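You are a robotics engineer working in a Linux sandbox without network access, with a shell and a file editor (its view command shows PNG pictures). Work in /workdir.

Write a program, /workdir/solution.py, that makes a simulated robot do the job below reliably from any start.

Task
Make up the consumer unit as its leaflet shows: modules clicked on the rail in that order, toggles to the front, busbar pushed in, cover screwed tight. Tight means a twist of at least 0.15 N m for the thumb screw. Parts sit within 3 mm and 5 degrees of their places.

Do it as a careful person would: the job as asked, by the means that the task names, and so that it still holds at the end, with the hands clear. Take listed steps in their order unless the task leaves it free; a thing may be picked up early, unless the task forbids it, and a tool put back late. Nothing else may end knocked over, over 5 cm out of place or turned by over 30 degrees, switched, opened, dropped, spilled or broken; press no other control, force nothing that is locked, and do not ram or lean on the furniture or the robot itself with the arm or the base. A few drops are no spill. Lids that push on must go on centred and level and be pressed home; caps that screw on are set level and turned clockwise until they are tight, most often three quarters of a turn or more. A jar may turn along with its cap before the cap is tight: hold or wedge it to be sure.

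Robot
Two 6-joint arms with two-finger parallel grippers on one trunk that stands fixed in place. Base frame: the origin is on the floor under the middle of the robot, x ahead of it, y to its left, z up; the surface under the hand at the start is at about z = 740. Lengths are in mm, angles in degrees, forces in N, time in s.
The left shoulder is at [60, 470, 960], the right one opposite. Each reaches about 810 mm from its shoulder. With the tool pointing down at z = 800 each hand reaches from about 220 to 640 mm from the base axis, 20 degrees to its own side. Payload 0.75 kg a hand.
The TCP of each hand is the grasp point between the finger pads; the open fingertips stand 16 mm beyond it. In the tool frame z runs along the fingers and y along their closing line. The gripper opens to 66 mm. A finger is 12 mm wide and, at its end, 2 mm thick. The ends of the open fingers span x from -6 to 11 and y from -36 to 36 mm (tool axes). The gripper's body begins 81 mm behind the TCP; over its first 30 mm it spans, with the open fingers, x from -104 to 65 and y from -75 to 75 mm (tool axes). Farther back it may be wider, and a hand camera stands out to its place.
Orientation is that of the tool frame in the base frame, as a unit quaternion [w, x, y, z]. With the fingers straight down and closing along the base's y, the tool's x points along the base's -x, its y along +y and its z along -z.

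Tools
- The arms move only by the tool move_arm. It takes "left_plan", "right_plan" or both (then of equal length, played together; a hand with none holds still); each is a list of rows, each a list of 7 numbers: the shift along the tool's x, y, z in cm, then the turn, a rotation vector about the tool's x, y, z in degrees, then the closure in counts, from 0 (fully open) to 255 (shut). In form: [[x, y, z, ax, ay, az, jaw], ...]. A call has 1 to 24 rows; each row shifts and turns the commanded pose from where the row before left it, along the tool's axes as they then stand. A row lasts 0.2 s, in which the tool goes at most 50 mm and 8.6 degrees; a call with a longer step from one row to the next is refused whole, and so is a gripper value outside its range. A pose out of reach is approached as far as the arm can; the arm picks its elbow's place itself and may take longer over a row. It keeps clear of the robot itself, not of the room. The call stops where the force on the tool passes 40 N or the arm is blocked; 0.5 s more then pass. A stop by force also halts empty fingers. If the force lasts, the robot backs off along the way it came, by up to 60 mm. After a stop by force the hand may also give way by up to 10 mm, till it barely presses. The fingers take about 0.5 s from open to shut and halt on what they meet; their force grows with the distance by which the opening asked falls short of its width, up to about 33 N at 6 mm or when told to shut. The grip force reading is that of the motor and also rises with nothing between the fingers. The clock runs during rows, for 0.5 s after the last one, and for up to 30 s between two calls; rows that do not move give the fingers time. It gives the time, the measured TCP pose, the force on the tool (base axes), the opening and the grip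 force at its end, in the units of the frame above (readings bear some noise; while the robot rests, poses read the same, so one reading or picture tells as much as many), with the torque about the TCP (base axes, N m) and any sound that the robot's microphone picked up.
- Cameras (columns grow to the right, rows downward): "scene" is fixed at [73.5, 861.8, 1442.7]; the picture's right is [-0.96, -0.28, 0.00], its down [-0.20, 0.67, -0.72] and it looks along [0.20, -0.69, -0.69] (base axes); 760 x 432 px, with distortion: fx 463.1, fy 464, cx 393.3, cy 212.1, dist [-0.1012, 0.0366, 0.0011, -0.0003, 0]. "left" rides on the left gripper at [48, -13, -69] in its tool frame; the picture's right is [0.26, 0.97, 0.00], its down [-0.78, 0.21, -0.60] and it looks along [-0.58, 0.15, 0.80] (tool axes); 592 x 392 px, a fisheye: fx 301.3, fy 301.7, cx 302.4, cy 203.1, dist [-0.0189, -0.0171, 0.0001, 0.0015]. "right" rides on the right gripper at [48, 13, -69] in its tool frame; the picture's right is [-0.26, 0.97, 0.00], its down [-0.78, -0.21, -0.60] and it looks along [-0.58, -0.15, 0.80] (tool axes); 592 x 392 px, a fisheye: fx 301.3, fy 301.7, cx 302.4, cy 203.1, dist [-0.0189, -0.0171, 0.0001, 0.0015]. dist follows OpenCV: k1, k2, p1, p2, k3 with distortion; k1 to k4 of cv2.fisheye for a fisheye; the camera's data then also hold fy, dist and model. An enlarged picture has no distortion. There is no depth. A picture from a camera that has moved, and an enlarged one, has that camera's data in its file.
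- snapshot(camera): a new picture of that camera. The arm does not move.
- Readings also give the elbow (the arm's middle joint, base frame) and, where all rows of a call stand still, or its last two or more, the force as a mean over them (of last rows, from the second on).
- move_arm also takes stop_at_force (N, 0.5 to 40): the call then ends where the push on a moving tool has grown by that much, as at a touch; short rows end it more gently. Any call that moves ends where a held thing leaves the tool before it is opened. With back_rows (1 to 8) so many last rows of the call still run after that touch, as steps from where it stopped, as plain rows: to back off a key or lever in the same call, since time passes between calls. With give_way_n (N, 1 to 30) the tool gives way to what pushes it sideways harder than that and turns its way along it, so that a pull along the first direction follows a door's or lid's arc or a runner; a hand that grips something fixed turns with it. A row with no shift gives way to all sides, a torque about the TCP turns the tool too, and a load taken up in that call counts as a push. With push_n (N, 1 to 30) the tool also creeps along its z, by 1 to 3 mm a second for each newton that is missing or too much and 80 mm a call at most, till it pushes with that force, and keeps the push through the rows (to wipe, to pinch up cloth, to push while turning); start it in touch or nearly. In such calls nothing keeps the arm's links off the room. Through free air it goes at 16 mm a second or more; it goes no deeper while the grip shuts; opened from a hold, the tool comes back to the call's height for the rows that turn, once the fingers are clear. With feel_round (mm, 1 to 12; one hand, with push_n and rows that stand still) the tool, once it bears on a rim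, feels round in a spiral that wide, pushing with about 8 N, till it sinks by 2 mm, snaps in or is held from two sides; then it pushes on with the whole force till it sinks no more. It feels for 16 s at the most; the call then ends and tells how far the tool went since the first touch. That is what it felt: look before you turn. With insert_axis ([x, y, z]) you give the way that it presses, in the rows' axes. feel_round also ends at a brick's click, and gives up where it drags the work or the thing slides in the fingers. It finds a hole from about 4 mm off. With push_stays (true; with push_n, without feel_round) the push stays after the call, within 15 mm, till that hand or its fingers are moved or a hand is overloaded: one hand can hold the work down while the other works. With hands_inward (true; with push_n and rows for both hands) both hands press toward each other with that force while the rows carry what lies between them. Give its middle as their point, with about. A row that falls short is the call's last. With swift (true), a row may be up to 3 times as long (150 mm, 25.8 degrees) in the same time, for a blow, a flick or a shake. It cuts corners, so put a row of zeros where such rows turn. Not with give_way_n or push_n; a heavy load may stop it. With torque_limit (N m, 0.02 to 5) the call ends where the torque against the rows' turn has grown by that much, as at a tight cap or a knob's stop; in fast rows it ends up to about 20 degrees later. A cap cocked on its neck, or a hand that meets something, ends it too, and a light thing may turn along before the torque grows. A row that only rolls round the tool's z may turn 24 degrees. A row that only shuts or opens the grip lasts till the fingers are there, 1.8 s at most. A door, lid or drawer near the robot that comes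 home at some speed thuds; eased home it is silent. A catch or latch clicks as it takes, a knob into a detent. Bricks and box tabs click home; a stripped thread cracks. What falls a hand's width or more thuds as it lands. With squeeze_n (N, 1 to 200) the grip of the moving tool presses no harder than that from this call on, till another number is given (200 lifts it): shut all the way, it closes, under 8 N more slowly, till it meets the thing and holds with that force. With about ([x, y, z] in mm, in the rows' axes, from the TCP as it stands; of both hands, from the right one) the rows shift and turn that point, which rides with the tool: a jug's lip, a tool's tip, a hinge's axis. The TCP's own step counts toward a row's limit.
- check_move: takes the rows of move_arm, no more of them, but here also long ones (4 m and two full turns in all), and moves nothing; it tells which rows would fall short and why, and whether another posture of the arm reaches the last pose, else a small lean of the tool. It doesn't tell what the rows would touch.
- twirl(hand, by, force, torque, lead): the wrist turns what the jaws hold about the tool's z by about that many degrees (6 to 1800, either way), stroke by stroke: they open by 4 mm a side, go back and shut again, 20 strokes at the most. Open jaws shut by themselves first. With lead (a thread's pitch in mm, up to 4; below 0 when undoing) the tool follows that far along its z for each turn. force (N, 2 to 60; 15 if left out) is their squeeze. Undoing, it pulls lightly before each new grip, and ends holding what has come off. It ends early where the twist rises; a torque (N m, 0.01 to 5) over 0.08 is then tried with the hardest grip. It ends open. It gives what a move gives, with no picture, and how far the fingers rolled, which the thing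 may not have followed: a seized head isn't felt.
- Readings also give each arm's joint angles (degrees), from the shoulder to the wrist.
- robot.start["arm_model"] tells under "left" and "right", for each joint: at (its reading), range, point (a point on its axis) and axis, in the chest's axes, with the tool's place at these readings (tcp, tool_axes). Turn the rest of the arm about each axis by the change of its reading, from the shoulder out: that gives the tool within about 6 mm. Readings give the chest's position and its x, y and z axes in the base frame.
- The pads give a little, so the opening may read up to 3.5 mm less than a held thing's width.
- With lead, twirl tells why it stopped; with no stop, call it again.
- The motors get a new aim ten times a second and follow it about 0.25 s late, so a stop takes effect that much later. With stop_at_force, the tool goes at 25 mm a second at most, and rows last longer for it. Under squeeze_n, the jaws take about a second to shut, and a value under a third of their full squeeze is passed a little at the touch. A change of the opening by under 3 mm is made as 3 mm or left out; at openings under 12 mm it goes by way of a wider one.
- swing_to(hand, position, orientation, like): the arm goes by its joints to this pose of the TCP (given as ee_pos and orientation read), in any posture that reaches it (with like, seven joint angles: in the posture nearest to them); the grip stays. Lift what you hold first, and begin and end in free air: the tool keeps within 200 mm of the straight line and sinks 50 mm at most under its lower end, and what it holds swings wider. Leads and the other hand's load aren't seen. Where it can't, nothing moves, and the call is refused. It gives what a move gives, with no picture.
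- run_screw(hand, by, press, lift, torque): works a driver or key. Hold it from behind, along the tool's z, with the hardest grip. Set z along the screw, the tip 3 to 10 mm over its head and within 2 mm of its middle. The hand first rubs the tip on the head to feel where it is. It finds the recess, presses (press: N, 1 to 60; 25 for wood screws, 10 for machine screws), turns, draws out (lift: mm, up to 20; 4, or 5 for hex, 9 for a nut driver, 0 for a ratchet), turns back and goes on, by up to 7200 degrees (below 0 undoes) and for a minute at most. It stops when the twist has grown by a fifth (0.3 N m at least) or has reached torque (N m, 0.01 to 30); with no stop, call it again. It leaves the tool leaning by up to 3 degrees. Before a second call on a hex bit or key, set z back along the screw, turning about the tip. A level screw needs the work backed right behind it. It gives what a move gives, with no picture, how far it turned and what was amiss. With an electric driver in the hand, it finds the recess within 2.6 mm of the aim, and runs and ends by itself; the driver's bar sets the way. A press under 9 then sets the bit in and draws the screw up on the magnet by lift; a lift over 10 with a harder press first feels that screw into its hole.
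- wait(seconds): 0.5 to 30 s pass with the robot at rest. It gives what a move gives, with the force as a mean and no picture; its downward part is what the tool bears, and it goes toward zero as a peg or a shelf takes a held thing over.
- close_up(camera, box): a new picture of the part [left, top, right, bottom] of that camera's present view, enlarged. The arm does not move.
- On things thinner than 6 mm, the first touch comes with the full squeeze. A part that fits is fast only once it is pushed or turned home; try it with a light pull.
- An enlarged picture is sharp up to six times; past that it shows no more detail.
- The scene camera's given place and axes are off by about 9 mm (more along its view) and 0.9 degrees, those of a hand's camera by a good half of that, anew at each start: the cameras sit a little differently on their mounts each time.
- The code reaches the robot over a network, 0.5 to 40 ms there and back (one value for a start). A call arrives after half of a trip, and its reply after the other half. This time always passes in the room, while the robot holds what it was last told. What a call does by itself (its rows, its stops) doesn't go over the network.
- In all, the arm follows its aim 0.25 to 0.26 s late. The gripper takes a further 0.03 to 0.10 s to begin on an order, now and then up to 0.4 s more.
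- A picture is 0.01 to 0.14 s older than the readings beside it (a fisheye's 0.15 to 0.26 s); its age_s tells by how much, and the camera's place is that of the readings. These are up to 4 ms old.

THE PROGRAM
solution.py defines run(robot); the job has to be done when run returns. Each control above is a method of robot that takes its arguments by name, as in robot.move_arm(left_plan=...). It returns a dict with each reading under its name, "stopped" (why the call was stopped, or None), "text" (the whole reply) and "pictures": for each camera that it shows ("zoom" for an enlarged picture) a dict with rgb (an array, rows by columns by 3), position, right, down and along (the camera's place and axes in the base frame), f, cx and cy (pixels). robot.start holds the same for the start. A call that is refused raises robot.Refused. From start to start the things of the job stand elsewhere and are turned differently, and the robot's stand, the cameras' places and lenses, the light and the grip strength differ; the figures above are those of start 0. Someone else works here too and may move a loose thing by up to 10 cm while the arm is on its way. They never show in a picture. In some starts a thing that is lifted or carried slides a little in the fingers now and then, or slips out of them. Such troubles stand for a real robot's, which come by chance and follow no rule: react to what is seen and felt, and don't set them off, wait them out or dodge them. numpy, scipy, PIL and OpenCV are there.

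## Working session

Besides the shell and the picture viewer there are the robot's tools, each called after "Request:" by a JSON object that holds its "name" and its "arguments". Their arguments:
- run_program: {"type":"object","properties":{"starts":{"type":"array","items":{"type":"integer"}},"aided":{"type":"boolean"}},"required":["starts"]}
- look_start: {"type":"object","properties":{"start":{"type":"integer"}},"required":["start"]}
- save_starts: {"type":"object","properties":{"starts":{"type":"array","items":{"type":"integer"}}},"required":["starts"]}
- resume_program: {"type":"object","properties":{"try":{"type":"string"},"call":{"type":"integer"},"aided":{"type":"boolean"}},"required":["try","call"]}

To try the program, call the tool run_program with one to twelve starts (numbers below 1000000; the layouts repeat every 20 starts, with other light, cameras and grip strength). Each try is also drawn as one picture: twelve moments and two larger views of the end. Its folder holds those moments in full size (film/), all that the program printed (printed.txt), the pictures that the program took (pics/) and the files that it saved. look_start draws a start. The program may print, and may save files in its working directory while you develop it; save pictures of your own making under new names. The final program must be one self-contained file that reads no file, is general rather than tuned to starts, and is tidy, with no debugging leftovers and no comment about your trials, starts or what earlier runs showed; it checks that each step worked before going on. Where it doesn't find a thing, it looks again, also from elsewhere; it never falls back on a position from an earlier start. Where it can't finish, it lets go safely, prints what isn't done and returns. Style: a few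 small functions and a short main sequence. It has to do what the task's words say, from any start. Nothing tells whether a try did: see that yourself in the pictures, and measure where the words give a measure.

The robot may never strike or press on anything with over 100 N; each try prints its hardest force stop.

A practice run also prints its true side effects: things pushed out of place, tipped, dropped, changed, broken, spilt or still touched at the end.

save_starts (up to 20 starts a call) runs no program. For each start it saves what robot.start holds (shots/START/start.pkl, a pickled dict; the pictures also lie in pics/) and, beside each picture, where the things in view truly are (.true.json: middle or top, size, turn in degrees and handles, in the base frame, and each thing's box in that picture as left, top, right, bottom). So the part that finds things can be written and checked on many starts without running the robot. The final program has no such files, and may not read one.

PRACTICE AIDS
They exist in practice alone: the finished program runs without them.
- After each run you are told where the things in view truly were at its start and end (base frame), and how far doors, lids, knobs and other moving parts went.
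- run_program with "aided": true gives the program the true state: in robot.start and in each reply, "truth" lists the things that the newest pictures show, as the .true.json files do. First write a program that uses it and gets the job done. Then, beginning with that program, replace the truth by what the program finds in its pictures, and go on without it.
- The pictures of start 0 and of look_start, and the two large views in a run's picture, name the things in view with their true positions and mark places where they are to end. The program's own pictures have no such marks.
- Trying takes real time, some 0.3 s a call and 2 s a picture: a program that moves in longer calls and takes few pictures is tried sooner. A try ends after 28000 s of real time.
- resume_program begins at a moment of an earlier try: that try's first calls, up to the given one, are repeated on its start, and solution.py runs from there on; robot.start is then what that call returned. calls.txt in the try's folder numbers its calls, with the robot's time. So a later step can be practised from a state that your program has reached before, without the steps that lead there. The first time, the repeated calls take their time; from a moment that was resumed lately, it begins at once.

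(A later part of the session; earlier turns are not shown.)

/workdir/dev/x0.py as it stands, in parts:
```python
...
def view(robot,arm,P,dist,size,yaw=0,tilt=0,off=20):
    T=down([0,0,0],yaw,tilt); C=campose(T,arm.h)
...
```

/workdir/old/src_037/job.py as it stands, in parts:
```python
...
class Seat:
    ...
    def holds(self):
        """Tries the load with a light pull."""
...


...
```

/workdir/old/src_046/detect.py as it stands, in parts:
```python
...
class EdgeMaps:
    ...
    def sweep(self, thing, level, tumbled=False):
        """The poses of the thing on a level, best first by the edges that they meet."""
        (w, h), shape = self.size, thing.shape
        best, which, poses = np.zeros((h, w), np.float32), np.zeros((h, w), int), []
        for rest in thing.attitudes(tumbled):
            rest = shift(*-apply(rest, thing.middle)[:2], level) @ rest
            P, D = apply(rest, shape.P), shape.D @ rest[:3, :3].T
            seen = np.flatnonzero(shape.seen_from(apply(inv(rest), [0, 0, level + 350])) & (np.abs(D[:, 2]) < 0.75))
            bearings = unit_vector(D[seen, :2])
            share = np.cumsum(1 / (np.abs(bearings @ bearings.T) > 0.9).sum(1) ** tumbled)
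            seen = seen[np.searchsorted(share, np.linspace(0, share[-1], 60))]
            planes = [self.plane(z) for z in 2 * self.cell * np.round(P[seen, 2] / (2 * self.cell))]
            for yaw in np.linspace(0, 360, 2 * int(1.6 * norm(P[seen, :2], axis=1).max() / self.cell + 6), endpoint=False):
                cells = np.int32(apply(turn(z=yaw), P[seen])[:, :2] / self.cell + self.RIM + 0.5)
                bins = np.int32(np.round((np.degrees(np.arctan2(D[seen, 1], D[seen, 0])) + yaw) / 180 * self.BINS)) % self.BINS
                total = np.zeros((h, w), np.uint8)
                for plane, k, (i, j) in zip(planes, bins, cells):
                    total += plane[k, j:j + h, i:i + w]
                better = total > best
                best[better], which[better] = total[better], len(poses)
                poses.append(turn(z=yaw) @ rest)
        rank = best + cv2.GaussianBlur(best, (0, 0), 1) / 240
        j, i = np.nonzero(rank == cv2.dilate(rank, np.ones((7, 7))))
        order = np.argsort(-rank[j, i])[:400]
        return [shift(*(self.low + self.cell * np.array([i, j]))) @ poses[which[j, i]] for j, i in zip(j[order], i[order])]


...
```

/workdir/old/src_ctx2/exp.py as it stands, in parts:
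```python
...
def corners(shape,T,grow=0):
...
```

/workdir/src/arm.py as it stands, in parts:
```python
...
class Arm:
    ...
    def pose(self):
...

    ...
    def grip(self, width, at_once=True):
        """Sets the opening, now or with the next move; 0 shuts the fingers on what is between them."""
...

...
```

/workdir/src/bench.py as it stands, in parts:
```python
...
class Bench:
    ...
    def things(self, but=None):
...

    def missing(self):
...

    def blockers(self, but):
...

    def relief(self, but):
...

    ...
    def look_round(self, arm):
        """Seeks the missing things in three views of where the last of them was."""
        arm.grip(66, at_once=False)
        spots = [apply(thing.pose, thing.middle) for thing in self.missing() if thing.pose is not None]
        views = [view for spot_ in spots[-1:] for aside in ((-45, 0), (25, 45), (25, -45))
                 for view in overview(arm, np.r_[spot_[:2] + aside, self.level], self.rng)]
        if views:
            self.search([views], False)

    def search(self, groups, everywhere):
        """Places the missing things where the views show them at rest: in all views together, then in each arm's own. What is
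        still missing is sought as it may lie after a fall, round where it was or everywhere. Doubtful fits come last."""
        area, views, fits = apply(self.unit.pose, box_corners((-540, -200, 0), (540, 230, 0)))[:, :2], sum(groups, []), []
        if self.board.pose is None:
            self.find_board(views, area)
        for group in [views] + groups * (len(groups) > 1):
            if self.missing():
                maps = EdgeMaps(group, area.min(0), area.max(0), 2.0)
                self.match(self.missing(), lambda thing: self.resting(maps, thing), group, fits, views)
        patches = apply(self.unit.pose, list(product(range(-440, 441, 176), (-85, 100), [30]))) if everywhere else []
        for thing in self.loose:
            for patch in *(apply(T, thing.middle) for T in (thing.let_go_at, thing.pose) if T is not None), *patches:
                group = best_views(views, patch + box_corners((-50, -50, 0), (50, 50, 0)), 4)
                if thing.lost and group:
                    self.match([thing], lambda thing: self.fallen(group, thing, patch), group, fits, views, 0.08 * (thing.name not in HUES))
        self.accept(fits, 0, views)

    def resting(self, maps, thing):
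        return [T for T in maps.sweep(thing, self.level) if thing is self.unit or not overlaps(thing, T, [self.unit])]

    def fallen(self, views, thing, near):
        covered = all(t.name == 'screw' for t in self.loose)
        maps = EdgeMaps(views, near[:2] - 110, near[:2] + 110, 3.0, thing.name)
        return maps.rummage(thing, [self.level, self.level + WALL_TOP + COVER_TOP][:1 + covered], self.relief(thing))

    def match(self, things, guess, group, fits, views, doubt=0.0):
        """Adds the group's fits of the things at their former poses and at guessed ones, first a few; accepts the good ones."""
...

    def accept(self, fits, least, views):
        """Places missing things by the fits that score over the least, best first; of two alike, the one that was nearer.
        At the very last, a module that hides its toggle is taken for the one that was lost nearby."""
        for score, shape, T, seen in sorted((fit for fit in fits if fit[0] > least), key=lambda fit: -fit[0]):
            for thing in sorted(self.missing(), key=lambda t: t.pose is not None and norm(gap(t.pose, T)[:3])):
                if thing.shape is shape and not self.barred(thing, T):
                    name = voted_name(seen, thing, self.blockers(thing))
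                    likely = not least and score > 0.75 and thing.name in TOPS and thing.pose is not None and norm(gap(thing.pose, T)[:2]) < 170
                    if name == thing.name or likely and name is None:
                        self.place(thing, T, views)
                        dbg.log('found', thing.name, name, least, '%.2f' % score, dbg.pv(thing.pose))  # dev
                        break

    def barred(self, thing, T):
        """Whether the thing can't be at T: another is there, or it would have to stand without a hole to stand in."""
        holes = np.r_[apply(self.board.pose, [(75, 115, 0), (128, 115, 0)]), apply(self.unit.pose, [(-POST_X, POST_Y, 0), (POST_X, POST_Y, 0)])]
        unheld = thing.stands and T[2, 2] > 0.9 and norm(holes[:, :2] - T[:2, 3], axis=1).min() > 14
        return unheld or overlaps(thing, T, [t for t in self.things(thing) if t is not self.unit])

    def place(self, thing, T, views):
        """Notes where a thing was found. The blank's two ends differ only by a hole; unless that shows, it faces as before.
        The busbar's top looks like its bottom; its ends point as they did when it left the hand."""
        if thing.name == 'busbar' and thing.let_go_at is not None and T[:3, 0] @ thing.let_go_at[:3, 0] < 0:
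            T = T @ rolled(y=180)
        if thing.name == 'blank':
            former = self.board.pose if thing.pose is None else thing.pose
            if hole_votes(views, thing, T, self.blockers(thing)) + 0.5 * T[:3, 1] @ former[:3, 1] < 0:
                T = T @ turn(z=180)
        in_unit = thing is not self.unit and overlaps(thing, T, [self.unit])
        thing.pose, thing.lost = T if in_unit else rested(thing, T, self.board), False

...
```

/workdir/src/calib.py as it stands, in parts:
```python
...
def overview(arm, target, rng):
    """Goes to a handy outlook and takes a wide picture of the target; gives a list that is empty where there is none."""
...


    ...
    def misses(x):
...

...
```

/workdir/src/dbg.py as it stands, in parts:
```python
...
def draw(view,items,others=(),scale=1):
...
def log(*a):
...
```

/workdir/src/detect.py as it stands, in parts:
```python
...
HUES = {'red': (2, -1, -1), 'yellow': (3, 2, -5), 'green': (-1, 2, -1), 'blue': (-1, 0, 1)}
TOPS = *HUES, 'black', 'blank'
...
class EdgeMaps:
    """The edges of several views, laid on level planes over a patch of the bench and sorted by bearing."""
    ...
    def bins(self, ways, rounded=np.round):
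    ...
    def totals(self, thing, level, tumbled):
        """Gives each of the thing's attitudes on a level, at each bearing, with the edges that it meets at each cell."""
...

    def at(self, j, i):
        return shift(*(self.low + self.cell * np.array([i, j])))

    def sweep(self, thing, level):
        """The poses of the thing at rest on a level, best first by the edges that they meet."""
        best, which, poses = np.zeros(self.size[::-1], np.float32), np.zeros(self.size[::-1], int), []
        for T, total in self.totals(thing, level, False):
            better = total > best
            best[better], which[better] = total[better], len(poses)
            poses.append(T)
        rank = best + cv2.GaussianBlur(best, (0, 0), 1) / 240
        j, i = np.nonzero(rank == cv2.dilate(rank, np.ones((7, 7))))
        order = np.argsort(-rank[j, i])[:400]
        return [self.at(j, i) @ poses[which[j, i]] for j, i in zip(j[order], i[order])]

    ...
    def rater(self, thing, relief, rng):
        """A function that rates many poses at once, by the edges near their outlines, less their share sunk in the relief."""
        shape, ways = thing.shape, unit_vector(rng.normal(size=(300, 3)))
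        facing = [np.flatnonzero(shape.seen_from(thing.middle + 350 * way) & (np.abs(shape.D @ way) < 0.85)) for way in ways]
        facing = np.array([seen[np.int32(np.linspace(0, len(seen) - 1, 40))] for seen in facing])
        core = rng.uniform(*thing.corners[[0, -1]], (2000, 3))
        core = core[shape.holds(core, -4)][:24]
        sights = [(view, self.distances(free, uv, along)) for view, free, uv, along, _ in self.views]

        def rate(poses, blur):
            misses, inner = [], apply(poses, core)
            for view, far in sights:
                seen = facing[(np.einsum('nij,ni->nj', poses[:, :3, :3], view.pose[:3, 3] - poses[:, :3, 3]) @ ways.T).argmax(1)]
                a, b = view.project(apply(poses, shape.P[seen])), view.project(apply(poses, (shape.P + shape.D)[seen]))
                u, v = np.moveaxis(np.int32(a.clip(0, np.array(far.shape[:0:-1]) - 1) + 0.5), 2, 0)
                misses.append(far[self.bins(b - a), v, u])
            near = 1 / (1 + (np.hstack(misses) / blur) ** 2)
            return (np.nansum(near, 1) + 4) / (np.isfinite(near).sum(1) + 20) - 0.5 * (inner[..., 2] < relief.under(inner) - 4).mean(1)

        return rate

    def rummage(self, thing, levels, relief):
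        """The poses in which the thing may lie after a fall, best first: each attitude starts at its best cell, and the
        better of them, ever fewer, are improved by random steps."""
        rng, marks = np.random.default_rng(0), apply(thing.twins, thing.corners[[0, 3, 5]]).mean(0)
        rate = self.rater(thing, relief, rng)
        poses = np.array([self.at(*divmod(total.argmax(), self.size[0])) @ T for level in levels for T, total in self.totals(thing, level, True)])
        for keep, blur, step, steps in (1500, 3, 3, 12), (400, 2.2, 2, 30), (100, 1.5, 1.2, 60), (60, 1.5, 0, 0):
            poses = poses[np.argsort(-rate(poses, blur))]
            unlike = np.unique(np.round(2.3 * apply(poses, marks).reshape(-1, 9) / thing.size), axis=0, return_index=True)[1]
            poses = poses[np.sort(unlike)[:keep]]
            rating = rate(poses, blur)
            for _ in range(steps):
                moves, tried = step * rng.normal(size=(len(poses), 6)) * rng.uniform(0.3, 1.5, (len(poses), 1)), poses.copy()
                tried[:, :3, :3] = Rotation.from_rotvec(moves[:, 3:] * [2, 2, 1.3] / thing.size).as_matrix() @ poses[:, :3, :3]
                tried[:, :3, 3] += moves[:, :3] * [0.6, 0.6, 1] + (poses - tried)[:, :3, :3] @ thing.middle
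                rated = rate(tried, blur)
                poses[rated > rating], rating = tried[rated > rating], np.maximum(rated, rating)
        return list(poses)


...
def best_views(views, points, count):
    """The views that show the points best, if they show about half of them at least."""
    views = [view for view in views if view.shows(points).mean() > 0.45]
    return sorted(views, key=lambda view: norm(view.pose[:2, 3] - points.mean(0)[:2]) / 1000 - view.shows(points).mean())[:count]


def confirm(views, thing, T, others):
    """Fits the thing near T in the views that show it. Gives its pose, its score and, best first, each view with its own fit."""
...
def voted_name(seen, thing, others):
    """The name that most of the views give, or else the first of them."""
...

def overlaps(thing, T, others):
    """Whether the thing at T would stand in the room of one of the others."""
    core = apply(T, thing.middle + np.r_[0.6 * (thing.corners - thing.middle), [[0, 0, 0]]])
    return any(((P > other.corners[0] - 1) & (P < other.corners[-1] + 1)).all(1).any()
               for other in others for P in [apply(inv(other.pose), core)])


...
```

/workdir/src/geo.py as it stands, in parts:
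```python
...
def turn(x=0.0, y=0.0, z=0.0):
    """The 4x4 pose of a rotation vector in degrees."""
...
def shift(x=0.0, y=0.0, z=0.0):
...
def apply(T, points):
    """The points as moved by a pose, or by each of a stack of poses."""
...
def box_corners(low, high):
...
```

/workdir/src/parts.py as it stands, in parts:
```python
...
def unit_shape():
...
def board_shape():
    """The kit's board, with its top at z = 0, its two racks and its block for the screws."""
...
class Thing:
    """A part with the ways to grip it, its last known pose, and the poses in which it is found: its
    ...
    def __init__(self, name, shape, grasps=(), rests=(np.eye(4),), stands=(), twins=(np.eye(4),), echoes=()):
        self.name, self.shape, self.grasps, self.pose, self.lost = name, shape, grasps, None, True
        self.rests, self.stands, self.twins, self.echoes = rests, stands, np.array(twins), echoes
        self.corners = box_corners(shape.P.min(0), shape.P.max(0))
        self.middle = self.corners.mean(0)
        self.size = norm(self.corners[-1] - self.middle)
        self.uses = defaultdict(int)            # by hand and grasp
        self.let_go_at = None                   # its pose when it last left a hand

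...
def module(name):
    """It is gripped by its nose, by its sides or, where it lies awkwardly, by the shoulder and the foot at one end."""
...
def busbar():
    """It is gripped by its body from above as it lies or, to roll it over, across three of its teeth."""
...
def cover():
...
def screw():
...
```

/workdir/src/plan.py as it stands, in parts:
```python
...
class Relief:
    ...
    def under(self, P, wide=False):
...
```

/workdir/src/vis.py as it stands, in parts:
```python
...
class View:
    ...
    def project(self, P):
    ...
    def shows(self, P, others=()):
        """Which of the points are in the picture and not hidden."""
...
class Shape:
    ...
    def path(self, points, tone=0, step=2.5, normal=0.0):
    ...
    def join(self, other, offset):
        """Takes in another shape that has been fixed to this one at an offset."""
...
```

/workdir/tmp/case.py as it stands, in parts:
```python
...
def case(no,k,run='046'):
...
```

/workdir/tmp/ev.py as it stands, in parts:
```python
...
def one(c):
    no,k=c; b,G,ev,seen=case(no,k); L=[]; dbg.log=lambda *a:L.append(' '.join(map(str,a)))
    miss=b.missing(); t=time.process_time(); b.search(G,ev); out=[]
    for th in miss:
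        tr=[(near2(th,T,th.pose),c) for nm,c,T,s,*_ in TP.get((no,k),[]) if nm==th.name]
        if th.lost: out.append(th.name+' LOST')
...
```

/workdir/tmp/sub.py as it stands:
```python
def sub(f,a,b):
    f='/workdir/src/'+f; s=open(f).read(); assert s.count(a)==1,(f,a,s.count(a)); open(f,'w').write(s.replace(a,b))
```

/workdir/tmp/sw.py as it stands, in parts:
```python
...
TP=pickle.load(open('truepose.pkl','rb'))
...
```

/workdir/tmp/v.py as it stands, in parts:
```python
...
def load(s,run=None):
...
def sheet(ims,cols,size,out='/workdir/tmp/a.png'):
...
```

```bash
cd /workdir/tmp; python3 - <<'E'
from sub import sub
sub('parts.py','''        self.uses = defaultdict(int) ''','''        points = np.random.default_rng(0).uniform(*self.corners[[0, -1]], (2000, 3))
        self.core = points[shape.holds(points, -4)][:24]
        self.uses = defaultdict(int) ''')
sub('detect.py','''        core = rng.uniform(*thing.corners[[0, -1]], (2000, 3))
        core = core[shape.holds(core, -4)][:24]
''','')
sub('detect.py','apply(poses, core)','apply(poses, thing.core)')
sub('detect.py','''def overlaps(thing, T, others):
    """Whether the thing at T would stand in the room of one of the others."""
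    core = apply(T, thing.middle + np.r_[0.6 * (thing.corners - thing.middle), [[0, 0, 0]]])
    return any(((P > other.corners[0] - 1) & (P < other.corners[-1] + 1)).all(1).any()
               for other in others for P in [apply(inv(other.pose), core)])
''','''def overlap(thing, T, other):
    """The share of the thing at T that would be in the room that the other one takes."""
    P = apply(inv(other.pose) @ T, thing.core)
    return ((P > other.corners[0] - 2) & (P < other.corners[-1] + 2)).all(1).mean()
''')
sub('bench.py','not overlaps(thing, T, [self.unit])]','not overlap(thing, T, self.unit)]')
sub('bench.py','thing is not self.unit and overlaps(thing, T, [self.unit])','thing is not self.unit and overlap(thing, T, self.unit)')
sub('bench.py','return unheld or overlaps(thing, T, [t for t in self.things(thing) if t is not self.unit])',
 'return unheld or thing is not self.unit and any(overlap(thing, T, t) > (0.5 if T[2, 2] < 0.98 else 0.15) for t in self.things(thing)[1:])')
sub('bench.py','''        self.accept(fits, 0, views)
''','''        self.accept(fits, 0, views)
        if everywhere:
            self.accept(fits, 0.75, views, nameless=True)
''')
sub('bench.py','def accept(self, fits, least, views):','def accept(self, fits, least, views, nameless=False):')
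sub('bench.py','''        At the very last, a module that hides its toggle is taken for the one that was lost nearby."""''','''        With nameless, a module that hides its toggle is taken for one that was lost nearby."""''')
sub('bench.py',"likely = not least and score > 0.75 and thing.name in TOPS","likely = nameless and thing.name in TOPS")
sub('bench.py','''        if views:
            self.search([views], False)
''','''        for thing in [t for t in self.things()[1:] if t.name in TOPS and views and norm(t.pose[:2, 3] - spots[-1][:2]) < 130]:
            fits = [confirm(views, thing, thing.pose @ turn(y=lean), self.blockers(thing))[:2] for lean in (0, -14, 14, -28, 28)]
            T, score = max(fits, key=lambda r: r[1])
            if score > max(0.72, fits[0][1] + 0.05) or score > 0.72 and norm(gap(thing.pose, T)[3:]) > 8:
                dbg.log('knocked', thing.name, '%.2f' % score, gap(thing.pose, T))  # dev
                thing.pose = T
        if views:
            self.search([views], False)
''')
sub('bench.py','''"""Seeks the missing things in three views of where the last of them was."""''','''"""Seeks the missing things in three views of where the last of them was; notes the modules there that were knocked awry."""''')
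E
python3 - <<'E'
import sys; sys.path.insert(0,'/workdir/src')
from job import *
for t in cover(),module('red'),module('blue'),busbar(),screw(),Thing('u',unit_shape()),Thing('b',board_shape()): print(t.name,len(t.core),t.core.min(0,initial=999).round(),t.core.max(0,initial=-999).round())
E
grep -n "overlaps" ../src/*.py; sed -n 68,135p ../src/bench.py
```

```text
cover 24 [-115.  -78.    5.] [120.  86.  36.]
red 24 [-11. -34.  10.] [13. 36. 57.]
blue 24 [ -3. -34.  10.] [ 4. 29. 57.]
busbar 24 [-57.  -3.   4.] [60.  3. 10.]
screw 24 [-5. -4. 20.] [ 5.  4. 23.]
u 0 [999. 999. 999.] [-999. -999. -999.]
b 24 [173. -91.   4.] [404. 103.  10.]
        raise Trouble('the unit was not found')

    def calibrate(self, arm):
        """Finds the camera's mount and the joints' offsets by looking at the fingers and the unit."""
        unit, seen = self.unit, arm.sightings
        self.use(arm)
        for _ in range(3):
            if measure_fingers(arm) > 0.8:
                break
            arm.go(shift(z=15) @ arm.pose @ turn(z=40))
        for _ in range(3):
            unit.pose = unit.pose if self.left.sightings else self.find_unit(arm)
            for pose in varied_outlooks(arm, unit.pose[:3, 3], self.rng):
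                arm.go(pose)
                view = arm.look(apply(unit.pose, unit.corners), 25 if len(seen) < 2 else 12)
                T, score = best_fit(view, unit.shape, unit.pose, (12, 12, 8, 2, 2, 3) if seen else (15, 15, 15, 3, 3, 5), tries=30)
                T, score = (T, score) if score > 0.82 else spot(view, unit, unit.pose[:3, 3])
                dbg.log('cal', arm.hand, arm.q.round(), 'score %.2f' % score, gap(unit.pose, T), dbg.keep('cal', arm, view))  # dev
                if score > 0.78:
                    seen.append((arm.q - arm.PLAY * arm.side, inv(arm.pose) @ T))
                    unit.pose, worst = solve_offsets(self.arms, unit.pose)
                    dbg.log('offsets', self.left.offset, self.right.offset, 'worst %.1f' % worst, 'unit', dbg.pv(unit.pose))  # dev
                    if worst > 4.5:
                        seen.clear()
            if len(seen) >= 4:
                self.level = unit.pose[2, 3]
                return
        self.left.sightings, self.right.sightings = [], []
        raise Trouble(f'the {arm.hand} arm could not be calibrated')

    def survey(self):
        """Finds all things afresh; while any is missing, looks again from elsewhere."""
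        for arm in self.arms:
            if len(arm.sightings) < 4:
                self.calibrate(arm)
        views = {arm: [] for arm in self.arms}
        for thing in self.unit, *self.loose:
            thing.lost = True
        for again in range(3):
            for arm in sorted(self.arms, key=lambda arm: arm is not self.working):
                targets = apply(self.unit.pose, np.c_[self.SIGHTS + again * self.rng.uniform(-40, 40, (8, 2)), np.zeros(8)])
                for target in targets[(targets[:, 1] > 40) == (arm is self.left)][::1 if arm is self.left else -1]:
                    self.use(arm)
                    arm.grip(66, at_once=False)
                    views[arm] += overview(arm, target, self.rng)
                    dbg.keep('s', arm, views[arm][-1])  # dev
            self.search([group for group in views.values() if group], again == 2)
            if not self.missing():
                return

    def look_round(self, arm):
        """Seeks the missing things in three views of where the last of them was; notes the modules there that were knocked awry."""
        arm.grip(66, at_once=False)
        spots = [apply(thing.pose, thing.middle) for thing in self.missing() if thing.pose is not None]
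        views = [view for spot_ in spots[-1:] for aside in ((-45, 0), (25, 45), (25, -45))
                 for view in overview(arm, np.r_[spot_[:2] + aside, self.level], self.rng)]
        for thing in [t for t in self.things()[1:] if t.name in TOPS and views and norm(t.pose[:2, 3] - spots[-1][:2]) < 130]:
            fits = [confirm(views, thing, thing.pose @ turn(y=lean), self.blockers(thing))[:2] for lean in (0, -14, 14, -28, 28)]
            T, score = max(fits, key=lambda r: r[1])
            if score > max(0.72, fits[0][1] + 0.05) or score > 0.72 and norm(gap(thing.pose, T)[3:]) > 8:
                dbg.log('knocked', thing.name, '%.2f' % score, gap(thing.pose, T))  # dev
                thing.pose = T
        if views:
            self.search([views], False)

    def search(self, groups, everywhere):
        """Places the missing things where the views show them at rest: in all views together, then in each arm's own. What is
        still missing is sought as it may lie after a fall, round where it was or everywhere. Doubtful fits come last."""
```

```bash
cd /workdir/tmp; python3 - <<'E'
s=open('/workdir/src/bench.py').read()
a=s.index("    def look_round(self"); z=s.index("    def search(self")
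s=s[:a]+'''    def look_round(self, arm):
        """Seeks the missing things in three views of where the last of them was."""
        arm.grip(66, at_once=False)
        for near in [apply(thing.pose, thing.middle)[:2] for thing in self.missing() if thing.pose is not None][-1:]:
            views = [view for aside in ((-45, 0), (25, 45), (25, -45)) for view in overview(arm, np.r_[near + aside, self.level], self.rng)]
            if views:
                self.note_knocks(views, near)
                self.search([views], False)

    def note_knocks(self, views, near):
        """Corrects the poses of the modules round a point that a falling thing has knocked awry."""
        for thing in [t for t in self.things() if t.name in TOPS and norm(t.pose[:2, 3] - near) < 130]:
            fits = [confirm(views, thing, thing.pose @ turn(y=lean), self.blockers(thing))[:2] for lean in (0, -14, 14, -28, 28)]
            T, score = max(fits, key=lambda r: r[1])
            if score > 0.75 and (score > fits[0][1] + 0.05 or norm(gap(thing.pose, fits[0][0])[3:]) > 7):
                dbg.log('knocked', thing.name, '%.2f' % score, gap(thing.pose, T))  # dev
                thing.pose = T

'''+s[z:]
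open('/workdir/src/bench.py','w').write(s)
s=open('ev.py').read()
s=s.replace("t=time.process_time(); b.search","t=time.process_time()\n    if len(G)==1: b.note_knocks(G[0],apply(miss[-1].pose,miss[-1].middle)[:2])\n    b.search").replace("l[:34]","l[:34+30*l.startswith('kn')]")
open('ev.py','w').write(s)
E
export OMP_NUM_THREADS=1 OPENBLAS_NUM_THREADS=1; time timeout 570 python3 ev.py 200:5 201:2 201:5 203:1 203:5 204:1 204:2 204:9 209:1 209:8 214:3 214:10 218:4 200:6 203:6 214:4 215:4 212:8
```

```text
201 2 3 ['black 2'] t 4 ['knocked blank 0.85 [  1.52  -1.44   2.06 -18.03  -0.4    0.01]', 'found black black 0.8 0.81 [ 357.8']
200 5 3 ['yellow LOST'] t 26 []
201 5 3 ['blue LOST'] t 25 []
203 1 3 ['blue 4'] t 2 ['found blue blue 0.8 0.84 [401.92  ']
204 1 3 ['black 1'] t 14 ['knocked green 0.85 [-1.44 -1.38  0.01  7.27  0.31  0.22]', 'found black black 0.8 0.81 [270.14']
204 2 3 ['blue 1'] t 13 ['found blue blue 0.8 0.81 [320.43 -']
203 5 3 ['blue 1', 'blue LOST'] t 34 ['found blue blue 0.72 0.76 [201.43 ']
204 9 3 ['blue 1', 'blue 0'] t 20 ['found blue blue 0.8 0.82 [318.1  -', 'found blue blue 0.72 0.79 [ 209.23']
209 1 3 ['blue 0'] t 12 ['found blue blue 0.8 0.82 [288.37  ']
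214 3 3 ['yellow 2'] t 3 ['knocked yellow 0.84 [  0.89  -1.23  -1.87 -15.7   -0.93  -0.72]', 'found yellow yellow 0.8 0.82 [251.']
209 8 3 ['blue 18', 'blue 0'] t 26 ['found blue blue 0.8 0.84 [287.89  ', 'found blue blue 0 0.67 [ 285.04   ']
214 10 3 ['yellow LOST', 'yellow 3'] t 27 ['found yellow yellow 0.8 0.80 [251.']
218 4 3 ['blue LOST'] t 30 []
200 6 8 ['yellow 1', 'screw [462.  22. 762.]'] t 39 []
214 4 8 ['yellow 1', 'blue 25', 'yellow 6', 'screw [490.  21. 759.]'] t 38 []
203 6 8 ['blue LOST', 'blue LOST', 'busbar [460. 352. 750.]'] t 55 []
215 4 8 ['yellow 2', 'busbar [451. 392. 748.]'] t 38 []
212 8 8 ['yellow 11', 'yellow 251'] t 46 []
real	3m54.450s
user	7m31.538s
sys	0m2.024s
```

```bash
cd /workdir/tmp; cat > dg2.py <<'E'
from sw import *
import dbg,bench
def one(c):
    no,k=c; b,G,ev,seen=case(no,k); L=[]; dbg.log=lambda *a:L.append(' '.join(map(str,a))); V=sum(G,[])
    miss=b.missing(); former={t:(t.pose,t.let_go_at) for t in miss}; fallen=b.fallen
    def f2(views,th,nearp):
        P=fallen(views,th,nearp)
        for nm,c,T,s,*_ in TP[no,k]:
            if nm==th.name:
                d=np.array([near(th,T,X) for X in P]); ok=np.array([not b.barred(th,X) for X in P])
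                L.append(f'  rummage {th.name} at {nearp.round()} views {len(views)} truth {c} hits {np.flatnonzero(d<14)[:5]} ok {ok[d<14][:5]} rank {[ok[:i].sum() for i in np.flatnonzero(d<14)[:3]]} true conf %.2f'%confirm(views,th,T,b.blockers(th))[1]+f' barred {b.barred(th,T)} name {voted_name(confirm(views,th,T,b.blockers(th))[2],th,b.blockers(th))}')
        return P
    b.fallen=f2
    if len(G)==1: b.note_knocks(G[0],apply(miss[-1].pose,miss[-1].middle)[:2])
    b.search(G,ev)
    print(no,k,*[l for l in L if not l.startswith('found') or l.split()[1] in('blue','yellow')],sep='\n',flush=True)
with Pool(2) as p: p.map(one,[tuple(map(int,a.split(':'))) for a in sys.argv[1:]],1)
E
export OMP_NUM_THREADS=1 OPENBLAS_NUM_THREADS=1; time python3 dg2.py 203:6 212:8 214:10 218:4
```

```text
212
8
found blue blue 0.72 0.74 [248.23  67.15 748.36  -0.    -0.   178.54]
found yellow yellow 0.8 0.80 [ 399.02  -28.52  757.25   14.78  -39.94 -151.85]
  rummage yellow at [353. 211. 887.] views 2 truth [367. -40. 784.] hits [] ok [] rank [] true conf 0.71 barred True name None
  rummage yellow at [353. 211. 887.] views 2 truth [262. 208. 794.] hits [] ok [] rank [] true conf 0.55 barred False name None
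  rummage yellow at [353. 211. 887.] views 2 truth [367. -40. 784.] hits [] ok [] rank [] true conf 0.71 barred True name None
  rummage yellow at [353. 211. 887.] views 2 truth [262. 208. 794.] hits [] ok [] rank [] true conf 0.55 barred False name None
found yellow yellow 0 0.64 [423.49 340.25 828.64 128.93 -11.46 176.36]
203
6
found yellow yellow 0.8 0.87 [284.95 140.43 749.21   0.    -0.   -89.41]
found yellow yellow 0.8 0.84 [422.71 -73.86 749.21  -0.    -0.   -89.92]
  rummage blue at [223. 300. 783.] views 2 truth [216. 299. 786.] hits [] ok [] rank [] true conf 0.92 barred False name None
  rummage blue at [223. 300. 783.] views 2 truth [263. 295. 794.] hits [] ok [] rank [] true conf 0.87 barred False name None
  rummage blue at [214. 300. 786.] views 2 truth [216. 299. 786.] hits [] ok [] rank [] true conf 0.92 barred False name None
  rummage blue at [214. 300. 786.] views 2 truth [263. 295. 794.] hits [] ok [] rank [] true conf 0.87 barred False name None
  rummage blue at [341. 299. 889.] views 2 truth [216. 299. 786.] hits [] ok [] rank [] true conf 0.00 barred False name None
  rummage blue at [341. 299. 889.] views 2 truth [263. 295. 794.] hits [] ok [] rank [] true conf 0.92 barred False name None
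  rummage blue at [341. 299. 889.] views 2 truth [216. 299. 786.] hits [] ok [] rank [] true conf 0.00 barred False name None
  rummage blue at [341. 299. 889.] views 2 truth [263. 295. 794.] hits [] ok [] rank [] true conf 0.92 barred False name None
214
10
  rummage yellow at [364. 136. 889.] views 1 truth [285. -54. 767.] hits [] ok [] rank [] true conf 0.90 barred False name yellow
  rummage yellow at [364. 136. 889.] views 1 truth [394. 129. 799.] hits [] ok [] rank [] true conf 0.79 barred False name yellow
  rummage yellow at [364. 136. 889.] views 1 truth [285. -54. 767.] hits [] ok [] rank [] true conf 0.90 barred False name yellow
  rummage yellow at [364. 136. 889.] views 1 truth [394. 129. 799.] hits [] ok [] rank [] true conf 0.79 barred False name yellow
  rummage yellow at [ 345. -114.  889.] views 3 truth [285. -54. 767.] hits [0 1 2 3 4] ok [ True  True  True  True  True] rank [np.int64(0), np.int64(1), np.int64(2)] true conf 0.88 barred False name yellow
  rummage yellow at [ 345. -114.  889.] views 3 truth [394. 129. 799.] hits [] ok [] rank [] true conf 0.79 barred False name yellow
found yellow yellow 0.8 0.80 [251.35 -55.68 756.14 -13.59  73.55  11.2 ]
218
4
  rummage blue at [310. -76. 889.] views 3 truth [303. -65. 793.] hits [31] ok [ True] rank [np.int64(31)] true conf 0.84 barred False name blue
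  rummage blue at [310. -76. 889.] views 3 truth [303. -65. 793.] hits [31] ok [ True] rank [np.int64(31)] true conf 0.84 barred False name blue
real	1m24.258s
user	2m35.839s
sys	0m1.286s
```

```bash
cd /workdir/tmp; python3 - <<'E'
from sub import sub
sub('bench.py','''        patches = apply(self.unit.pose, list(product(range(-440, 441, 176), (-85, 100), [30]))) if everywhere else []
        for thing in self.loose:
            for patch in *(apply(T, thing.middle) for T in (thing.let_go_at, thing.pose) if T is not None), *patches:
                group = best_views(views, patch + box_corners((-50, -50, 0), (50, 50, 0)), 4)
                if thing.lost and group:
                    self.match([thing], lambda thing: self.fallen(group, thing, patch), group, fits, views, 0.08 * (thing.name not in HUES))
''','''        patches = apply(self.unit.pose, list(product(range(-440, 441, 176), (-85, 100), [0]))) if everywhere else []
        for thing in self.loose:
            former = {tuple(apply(T, thing.middle)[:2]) for T in (thing.let_go_at, thing.pose) if T is not None}
            for x, y, *_ in *former, *patches:
                group = best_views(views, list(product([x - 50, x, x + 50], [y - 50, y, y + 50], [self.level + 30])), 4)
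                if thing.lost and group:
                    self.match([thing], lambda thing: self.fallen(group, thing, x, y), group, fits, views, 0.04 if thing.name in HUES else 0.08)
''')
sub('bench.py','def fallen(self, views, thing, near):','def fallen(self, views, thing, x, y):')
sub('bench.py','EdgeMaps(views, near[:2] - 110, near[:2] + 110, 3.0, thing.name)','EdgeMaps(views, np.array([x, y]) - 111, np.array([x, y]) + 112, 3.0, thing.name)')
sub('detect.py','''    views = [view for view in views if view.shows(points).mean() > 0.45]
''','''    points = np.array(points)
    views = [view for view in views if view.shows(points).mean() > 0.45]
''')
sub('detect.py','''        poses = np.array([self.at(*divmod(total.argmax(), self.size[0])) @ T for level in levels for T, total in self.totals(thing, level, True)])
''','''        cells = np.arange(self.size.prod()).reshape(3, self.size[1] // 3, 3, -1).swapaxes(1, 2).reshape(9, -1)
        found = [(T, cells[range(9), met.argmax(1)], met.max(1))
                 for level in levels for T, total in self.totals(thing, level, True) for met in [total.ravel()[cells]]]
        attitudes, cells, met = map(np.array, zip(*found))
        best = np.argsort(met.ravel())[-TOPN:]
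        poses = attitudes[best // 9]
        poses[:, :2, 3] += self.low + self.cell * np.transpose(divmod(cells.ravel()[best], self.size[0])[::-1])
''')
sub('detect.py','''each attitude starts at its best cell, and the
        better of them''','''each attitude starts at its best cell in each
        ninth of the patch, and the better of these''')
sub('detect.py','''    def at(self, j, i):
        return shift(*(self.low + self.cell * np.array([i, j])))

''','')
sub('detect.py','[self.at(j, i) @ poses','[shift(*(self.low + self.cell * np.array([i, j]))) @ poses')
E
cat > rk.py <<'E'
from sw import *
import detect,os
detect.TOPN=int(os.environ['N'])
def one(c):
    no,k,nm,T=c; b,G,ev,seen=case(no,k); V=sum(G,[])
    if len(G)>1:
        for t in b.unit,*b.loose: t.lost=t.name==nm and t is not b.unit
    th=min([t for t in b.missing() if t.name==nm],key=lambda t:norm(t.pose[:2,3]-T[:2,3]))
    x,y=apply(th.pose,th.middle)[:2]; t=time.process_time()
    group = best_views(V, list(product([x - 50, x, x + 50], [y - 50, y, y + 50], [b.level + 30])), 4)
    P=[X for X in b.fallen(group,th,x,y) if not b.barred(th,X)]
    return (np.flatnonzero(np.array([near(th,T,X) for X in P])<14).tolist()+[-1])[0],time.process_time()-t
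C=pickle.load(open('cases.pkl','rb'))+[(203,6,'blue',TP[203,6][0][2]),(203,6,'blue',TP[203,6][1][2]),(203,2,'blue',TP[203,2][1][2]),(212,3,'black',TP[212,3][0][2]),(218,5,'blue',TP[218,4][0][2])]
with Pool(2) as p: R=p.map(one,C,1); print(detect.TOPN,[r[0] for r in R],np.mean([r[1] for r in R]))
E
export OMP_NUM_THREADS=1 OPENBLAS_NUM_THREADS=1; N=25000 python3 rk.py
```

```text
25000 [0, 0, 3, 0, 0, 0, 37, 0, 0, 3, 20, 0, 0, 23, 0, 0, 0, 0, 10, 18, 0, 0, 0, 0, -1, 0, 1, 0, -1, -1, 0, 0, 0] 4.595573608787879
```

```bash
cd /workdir/tmp; cat > rk2.py <<'E'
from sw import *
import detect,os
detect.TOPN=25000
C=pickle.load(open('cases.pkl','rb')); C=[C[6],C[13],C[24],(203,6,'blue',TP[203,6][0][2]),(203,6,'blue',TP[203,6][1][2])]
ims=[]
for no,k,nm,T in C:
    b,G,ev,seen=case(no,k); V=sum(G,[])
    if len(G)>1:
        for t in b.unit,*b.loose: t.lost=t.name==nm and t is not b.unit
    th=min([t for t in b.missing() if t.name==nm],key=lambda t:norm(t.pose[:2,3]-T[:2,3]))
    x,y=apply(th.pose,th.middle)[:2]
    group = best_views(V, list(product([x - 50, x, x + 50], [y - 50, y, y + 50], [b.level + 30])), 4)
    P=[X for X in b.fallen(group,th,x,y) if not b.barred(th,X)]
    m=EdgeMaps(group,np.array([x,y])-111,np.array([x,y])+112,3.0,nm); rel=b.relief(th); rate=m.rater(th,rel,np.random.default_rng(0))
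    A=np.array([T,*P[:4]]); inner=apply(A,th.core)
    print(no,k,len(group),'rate',rate(A,1.5),'sunk',(inner[...,2]<rel.under(inner)-4).mean(1))
    for X in A:
        v=group[0]; im=draw(v,[(th.shape,X)]); c=v.project(np.array([x,y,b.level+30])); im=cv2.getRectSubPix(im,(260,260),(float(c[0]),float(c[1]))); ims.append(cv2.resize(im,(380,380)))
sheet(ims,5,380)
E
python3 rk2.py
```

```text
203 8 3 rate [0.53 0.61 0.61 0.61 0.6 ] sunk [0. 0. 0. 0. 0.]
212 2 3 rate [0.6  0.58 0.56 0.56 0.56] sunk [0. 0. 0. 0. 0.]
218 4 3 rate [0.56 0.63 0.62 0.61 0.61] sunk [0. 0. 0. 0. 0.]
203 6 1 rate [0.53 0.52 0.51 0.51 0.51] sunk [0. 0. 0. 0. 0.]
203 6 3 rate [0.59 0.58 0.57 0.57 0.55] sunk [0. 0. 0. 0. 0.]
```

View /workdir/tmp/a.png

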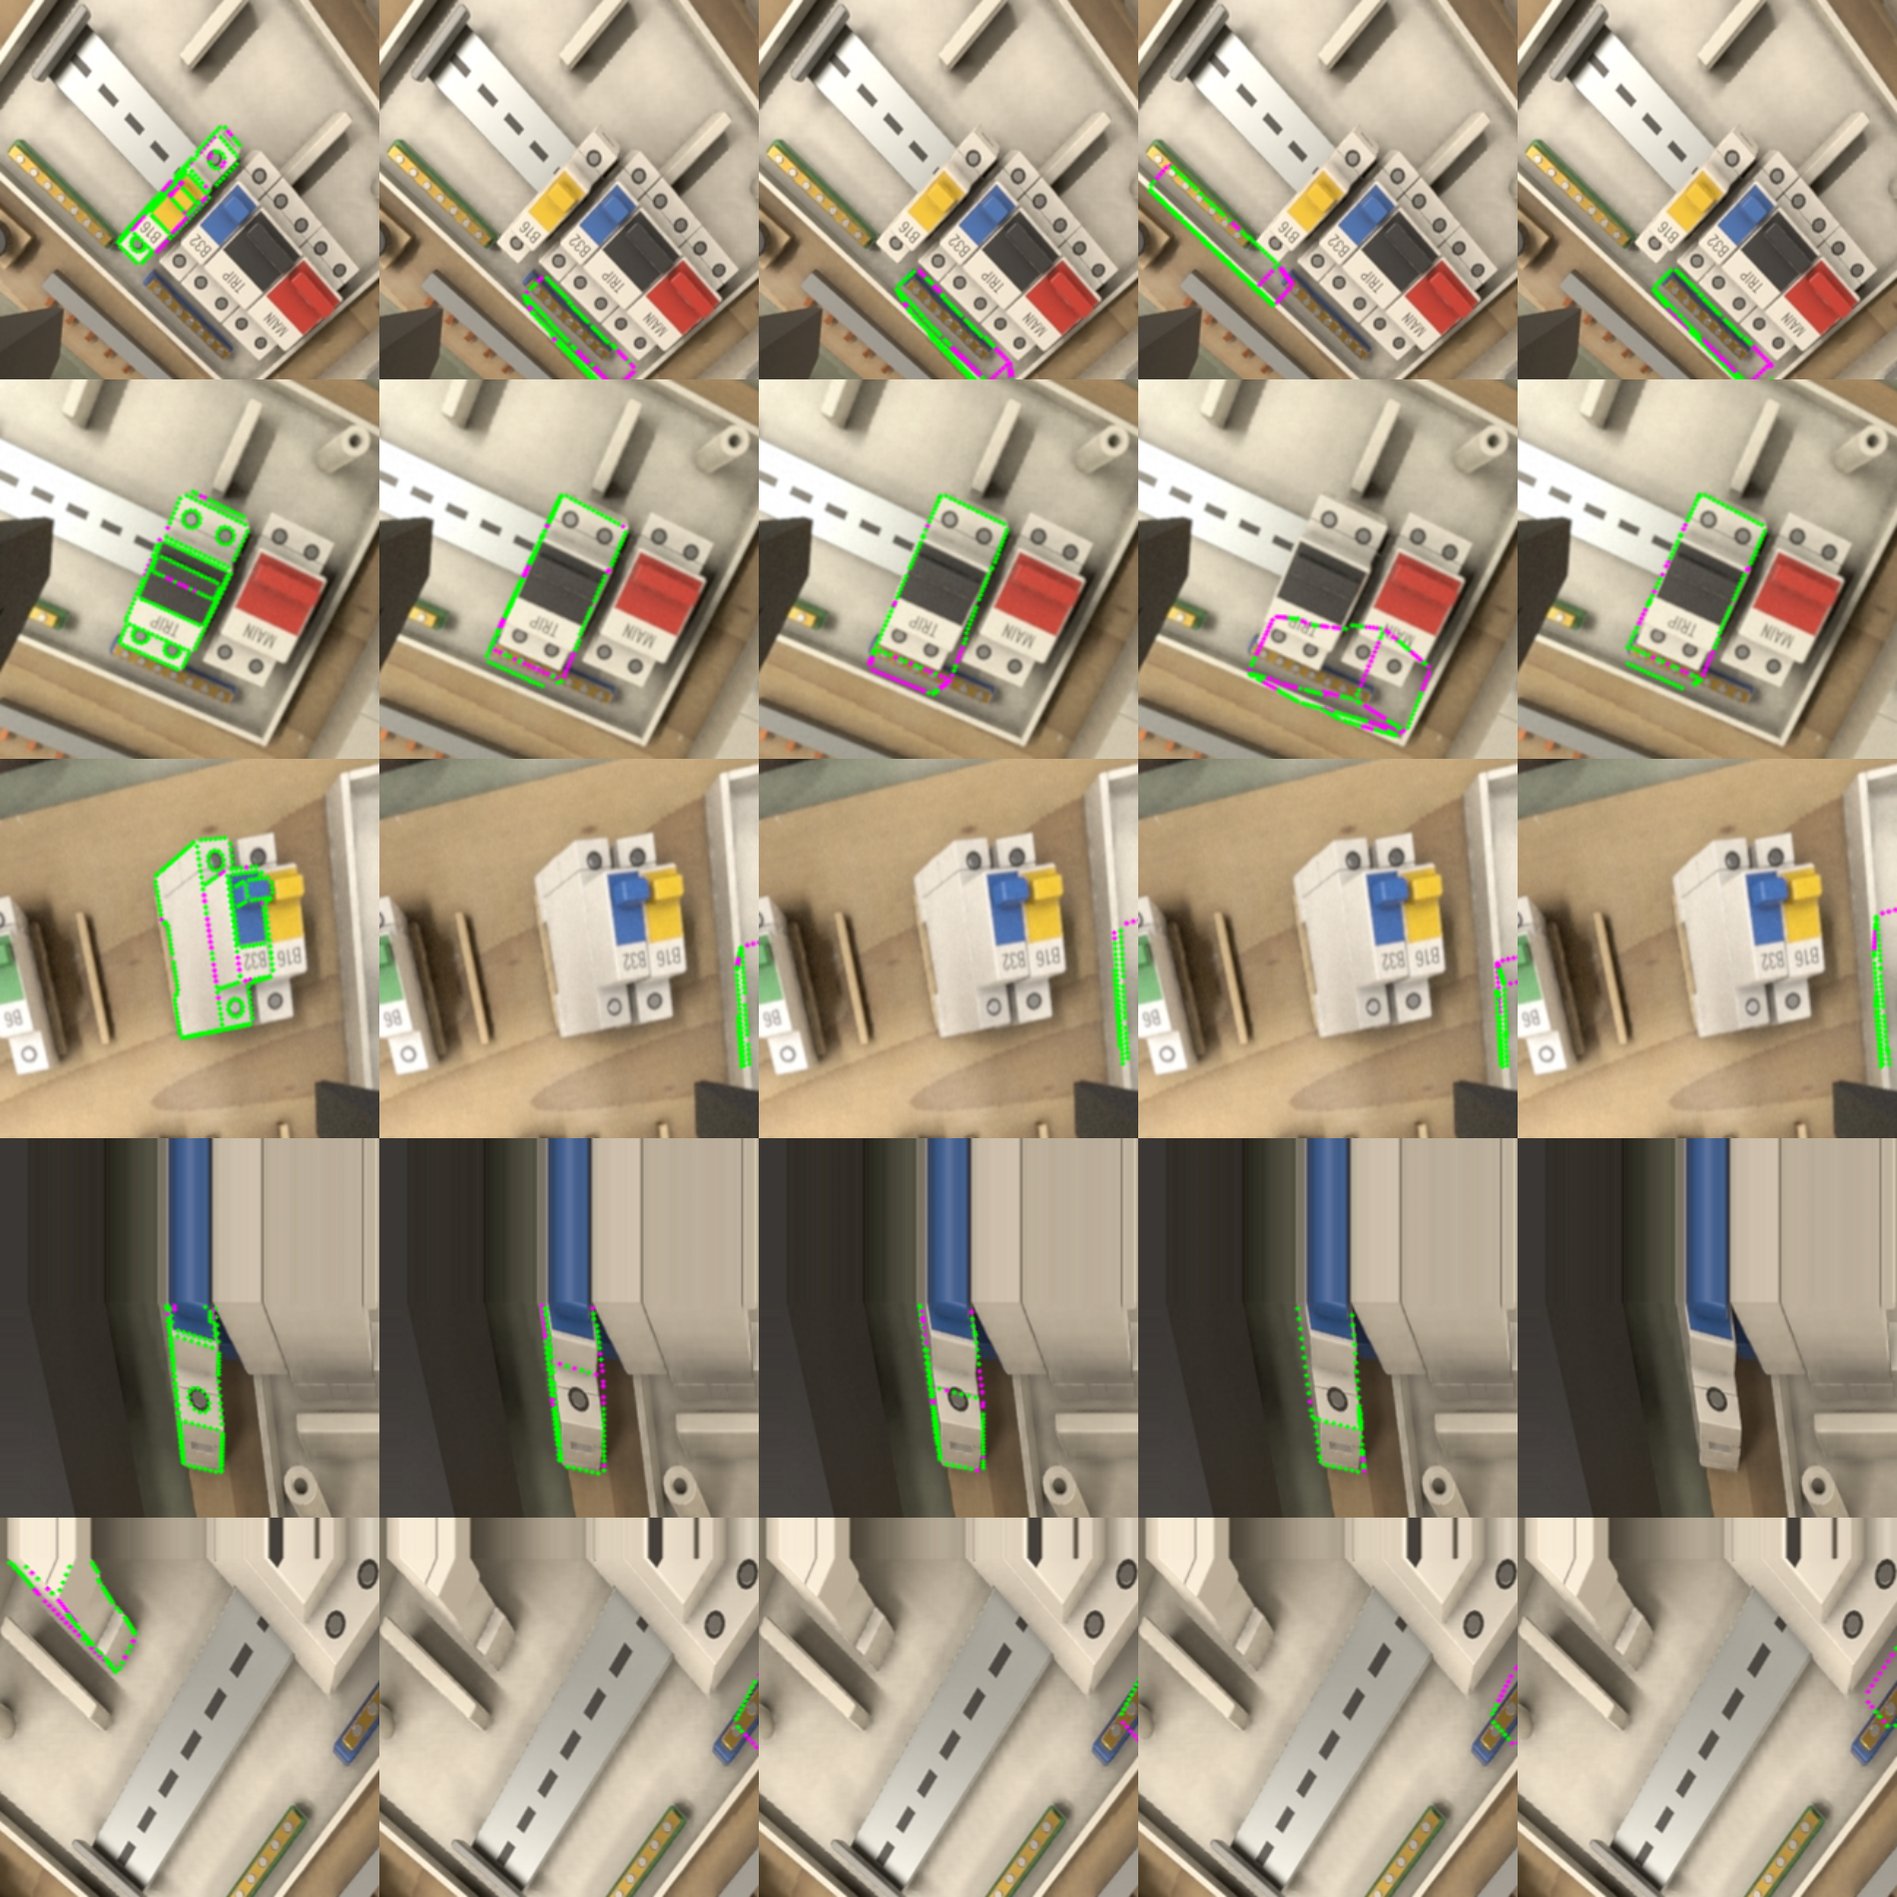

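```bash
cd /workdir/tmp; python3 - <<'E'
from sub import sub
sub('detect.py','''        facing = np.array([seen[np.int32''','''        weights = np.array([len(seen) for seen in facing]) / max(map(len, facing))
        facing = np.array([seen[np.int32''')
sub('detect.py','''            misses, inner = [], apply(poses, thing.core)
            for view, far in sights:
                seen = facing[(np.einsum('nij,ni->nj', poses[:, :3, :3], view.pose[:3, 3] - poses[:, :3, 3]) @ ways.T).argmax(1)]
                a, b = view.project(apply(poses, shape.P[seen])), view.project(apply(poses, (shape.P + shape.D)[seen]))
''','''            met, shown, inner = 0, KK * len(sights), apply(poses, thing.core)
            for view, far in sights:
                way = (np.einsum('nij,ni->nj', poses[:, :3, :3], view.pose[:3, 3] - poses[:, :3, 3]) @ ways.T).argmax(1)
                a, b = (view.project(apply(poses, P[facing[way]])) for P in (shape.P, shape.P + shape.D))
''')
sub('detect.py','''                misses.append(far[self.bins(b - a), v, u])
            near = 1 / (1 + (np.hstack(misses) / blur) ** 2)
            return (np.nansum(near, 1) + 4) / (np.isfinite(near).sum(1) + 20) - 0.5''','''                near = 1 / (1 + (far[self.bins(b - a), v, u] / blur) ** 2)
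                met, shown = met + weights[way] * np.nansum(near - 0.2, 1), shown + weights[way] * np.isfinite(near).sum(1)
            return met / shown - 0.4''')
E
sed -i "s/^detect.TOPN=.*/detect.TOPN=int(os.environ['N']); detect.KK=int(os.environ['K'])/; s/print(detect.TOPN,/print(detect.TOPN,detect.KK,/" rk.py
export OMP_NUM_THREADS=1 OPENBLAS_NUM_THREADS=1; N=25000 K=12 python3 rk.py;  N=25000 K=30 python3 rk.py
```

```text
25000 12 [9, 0, 0, 0, 0, -1, 1, 0, 0, 0, 10, 0, 0, 0, 0, 0, 0, 0, 13, 0, 0, 0, 0, 0, 8, 0, 0, 0, -1, -1, 3, 0, 40] 4.655037800272727
25000 30 [0, 0, 0, 0, 0, -1, 2, 0, 0, 0, 15, 0, 0, 0, 0, 0, 0, 0, 2, 0, 0, 0, 0, 0, 0, 0, 0, 0, -1, -1, -1, 0, 0] 5.19603031948485
```

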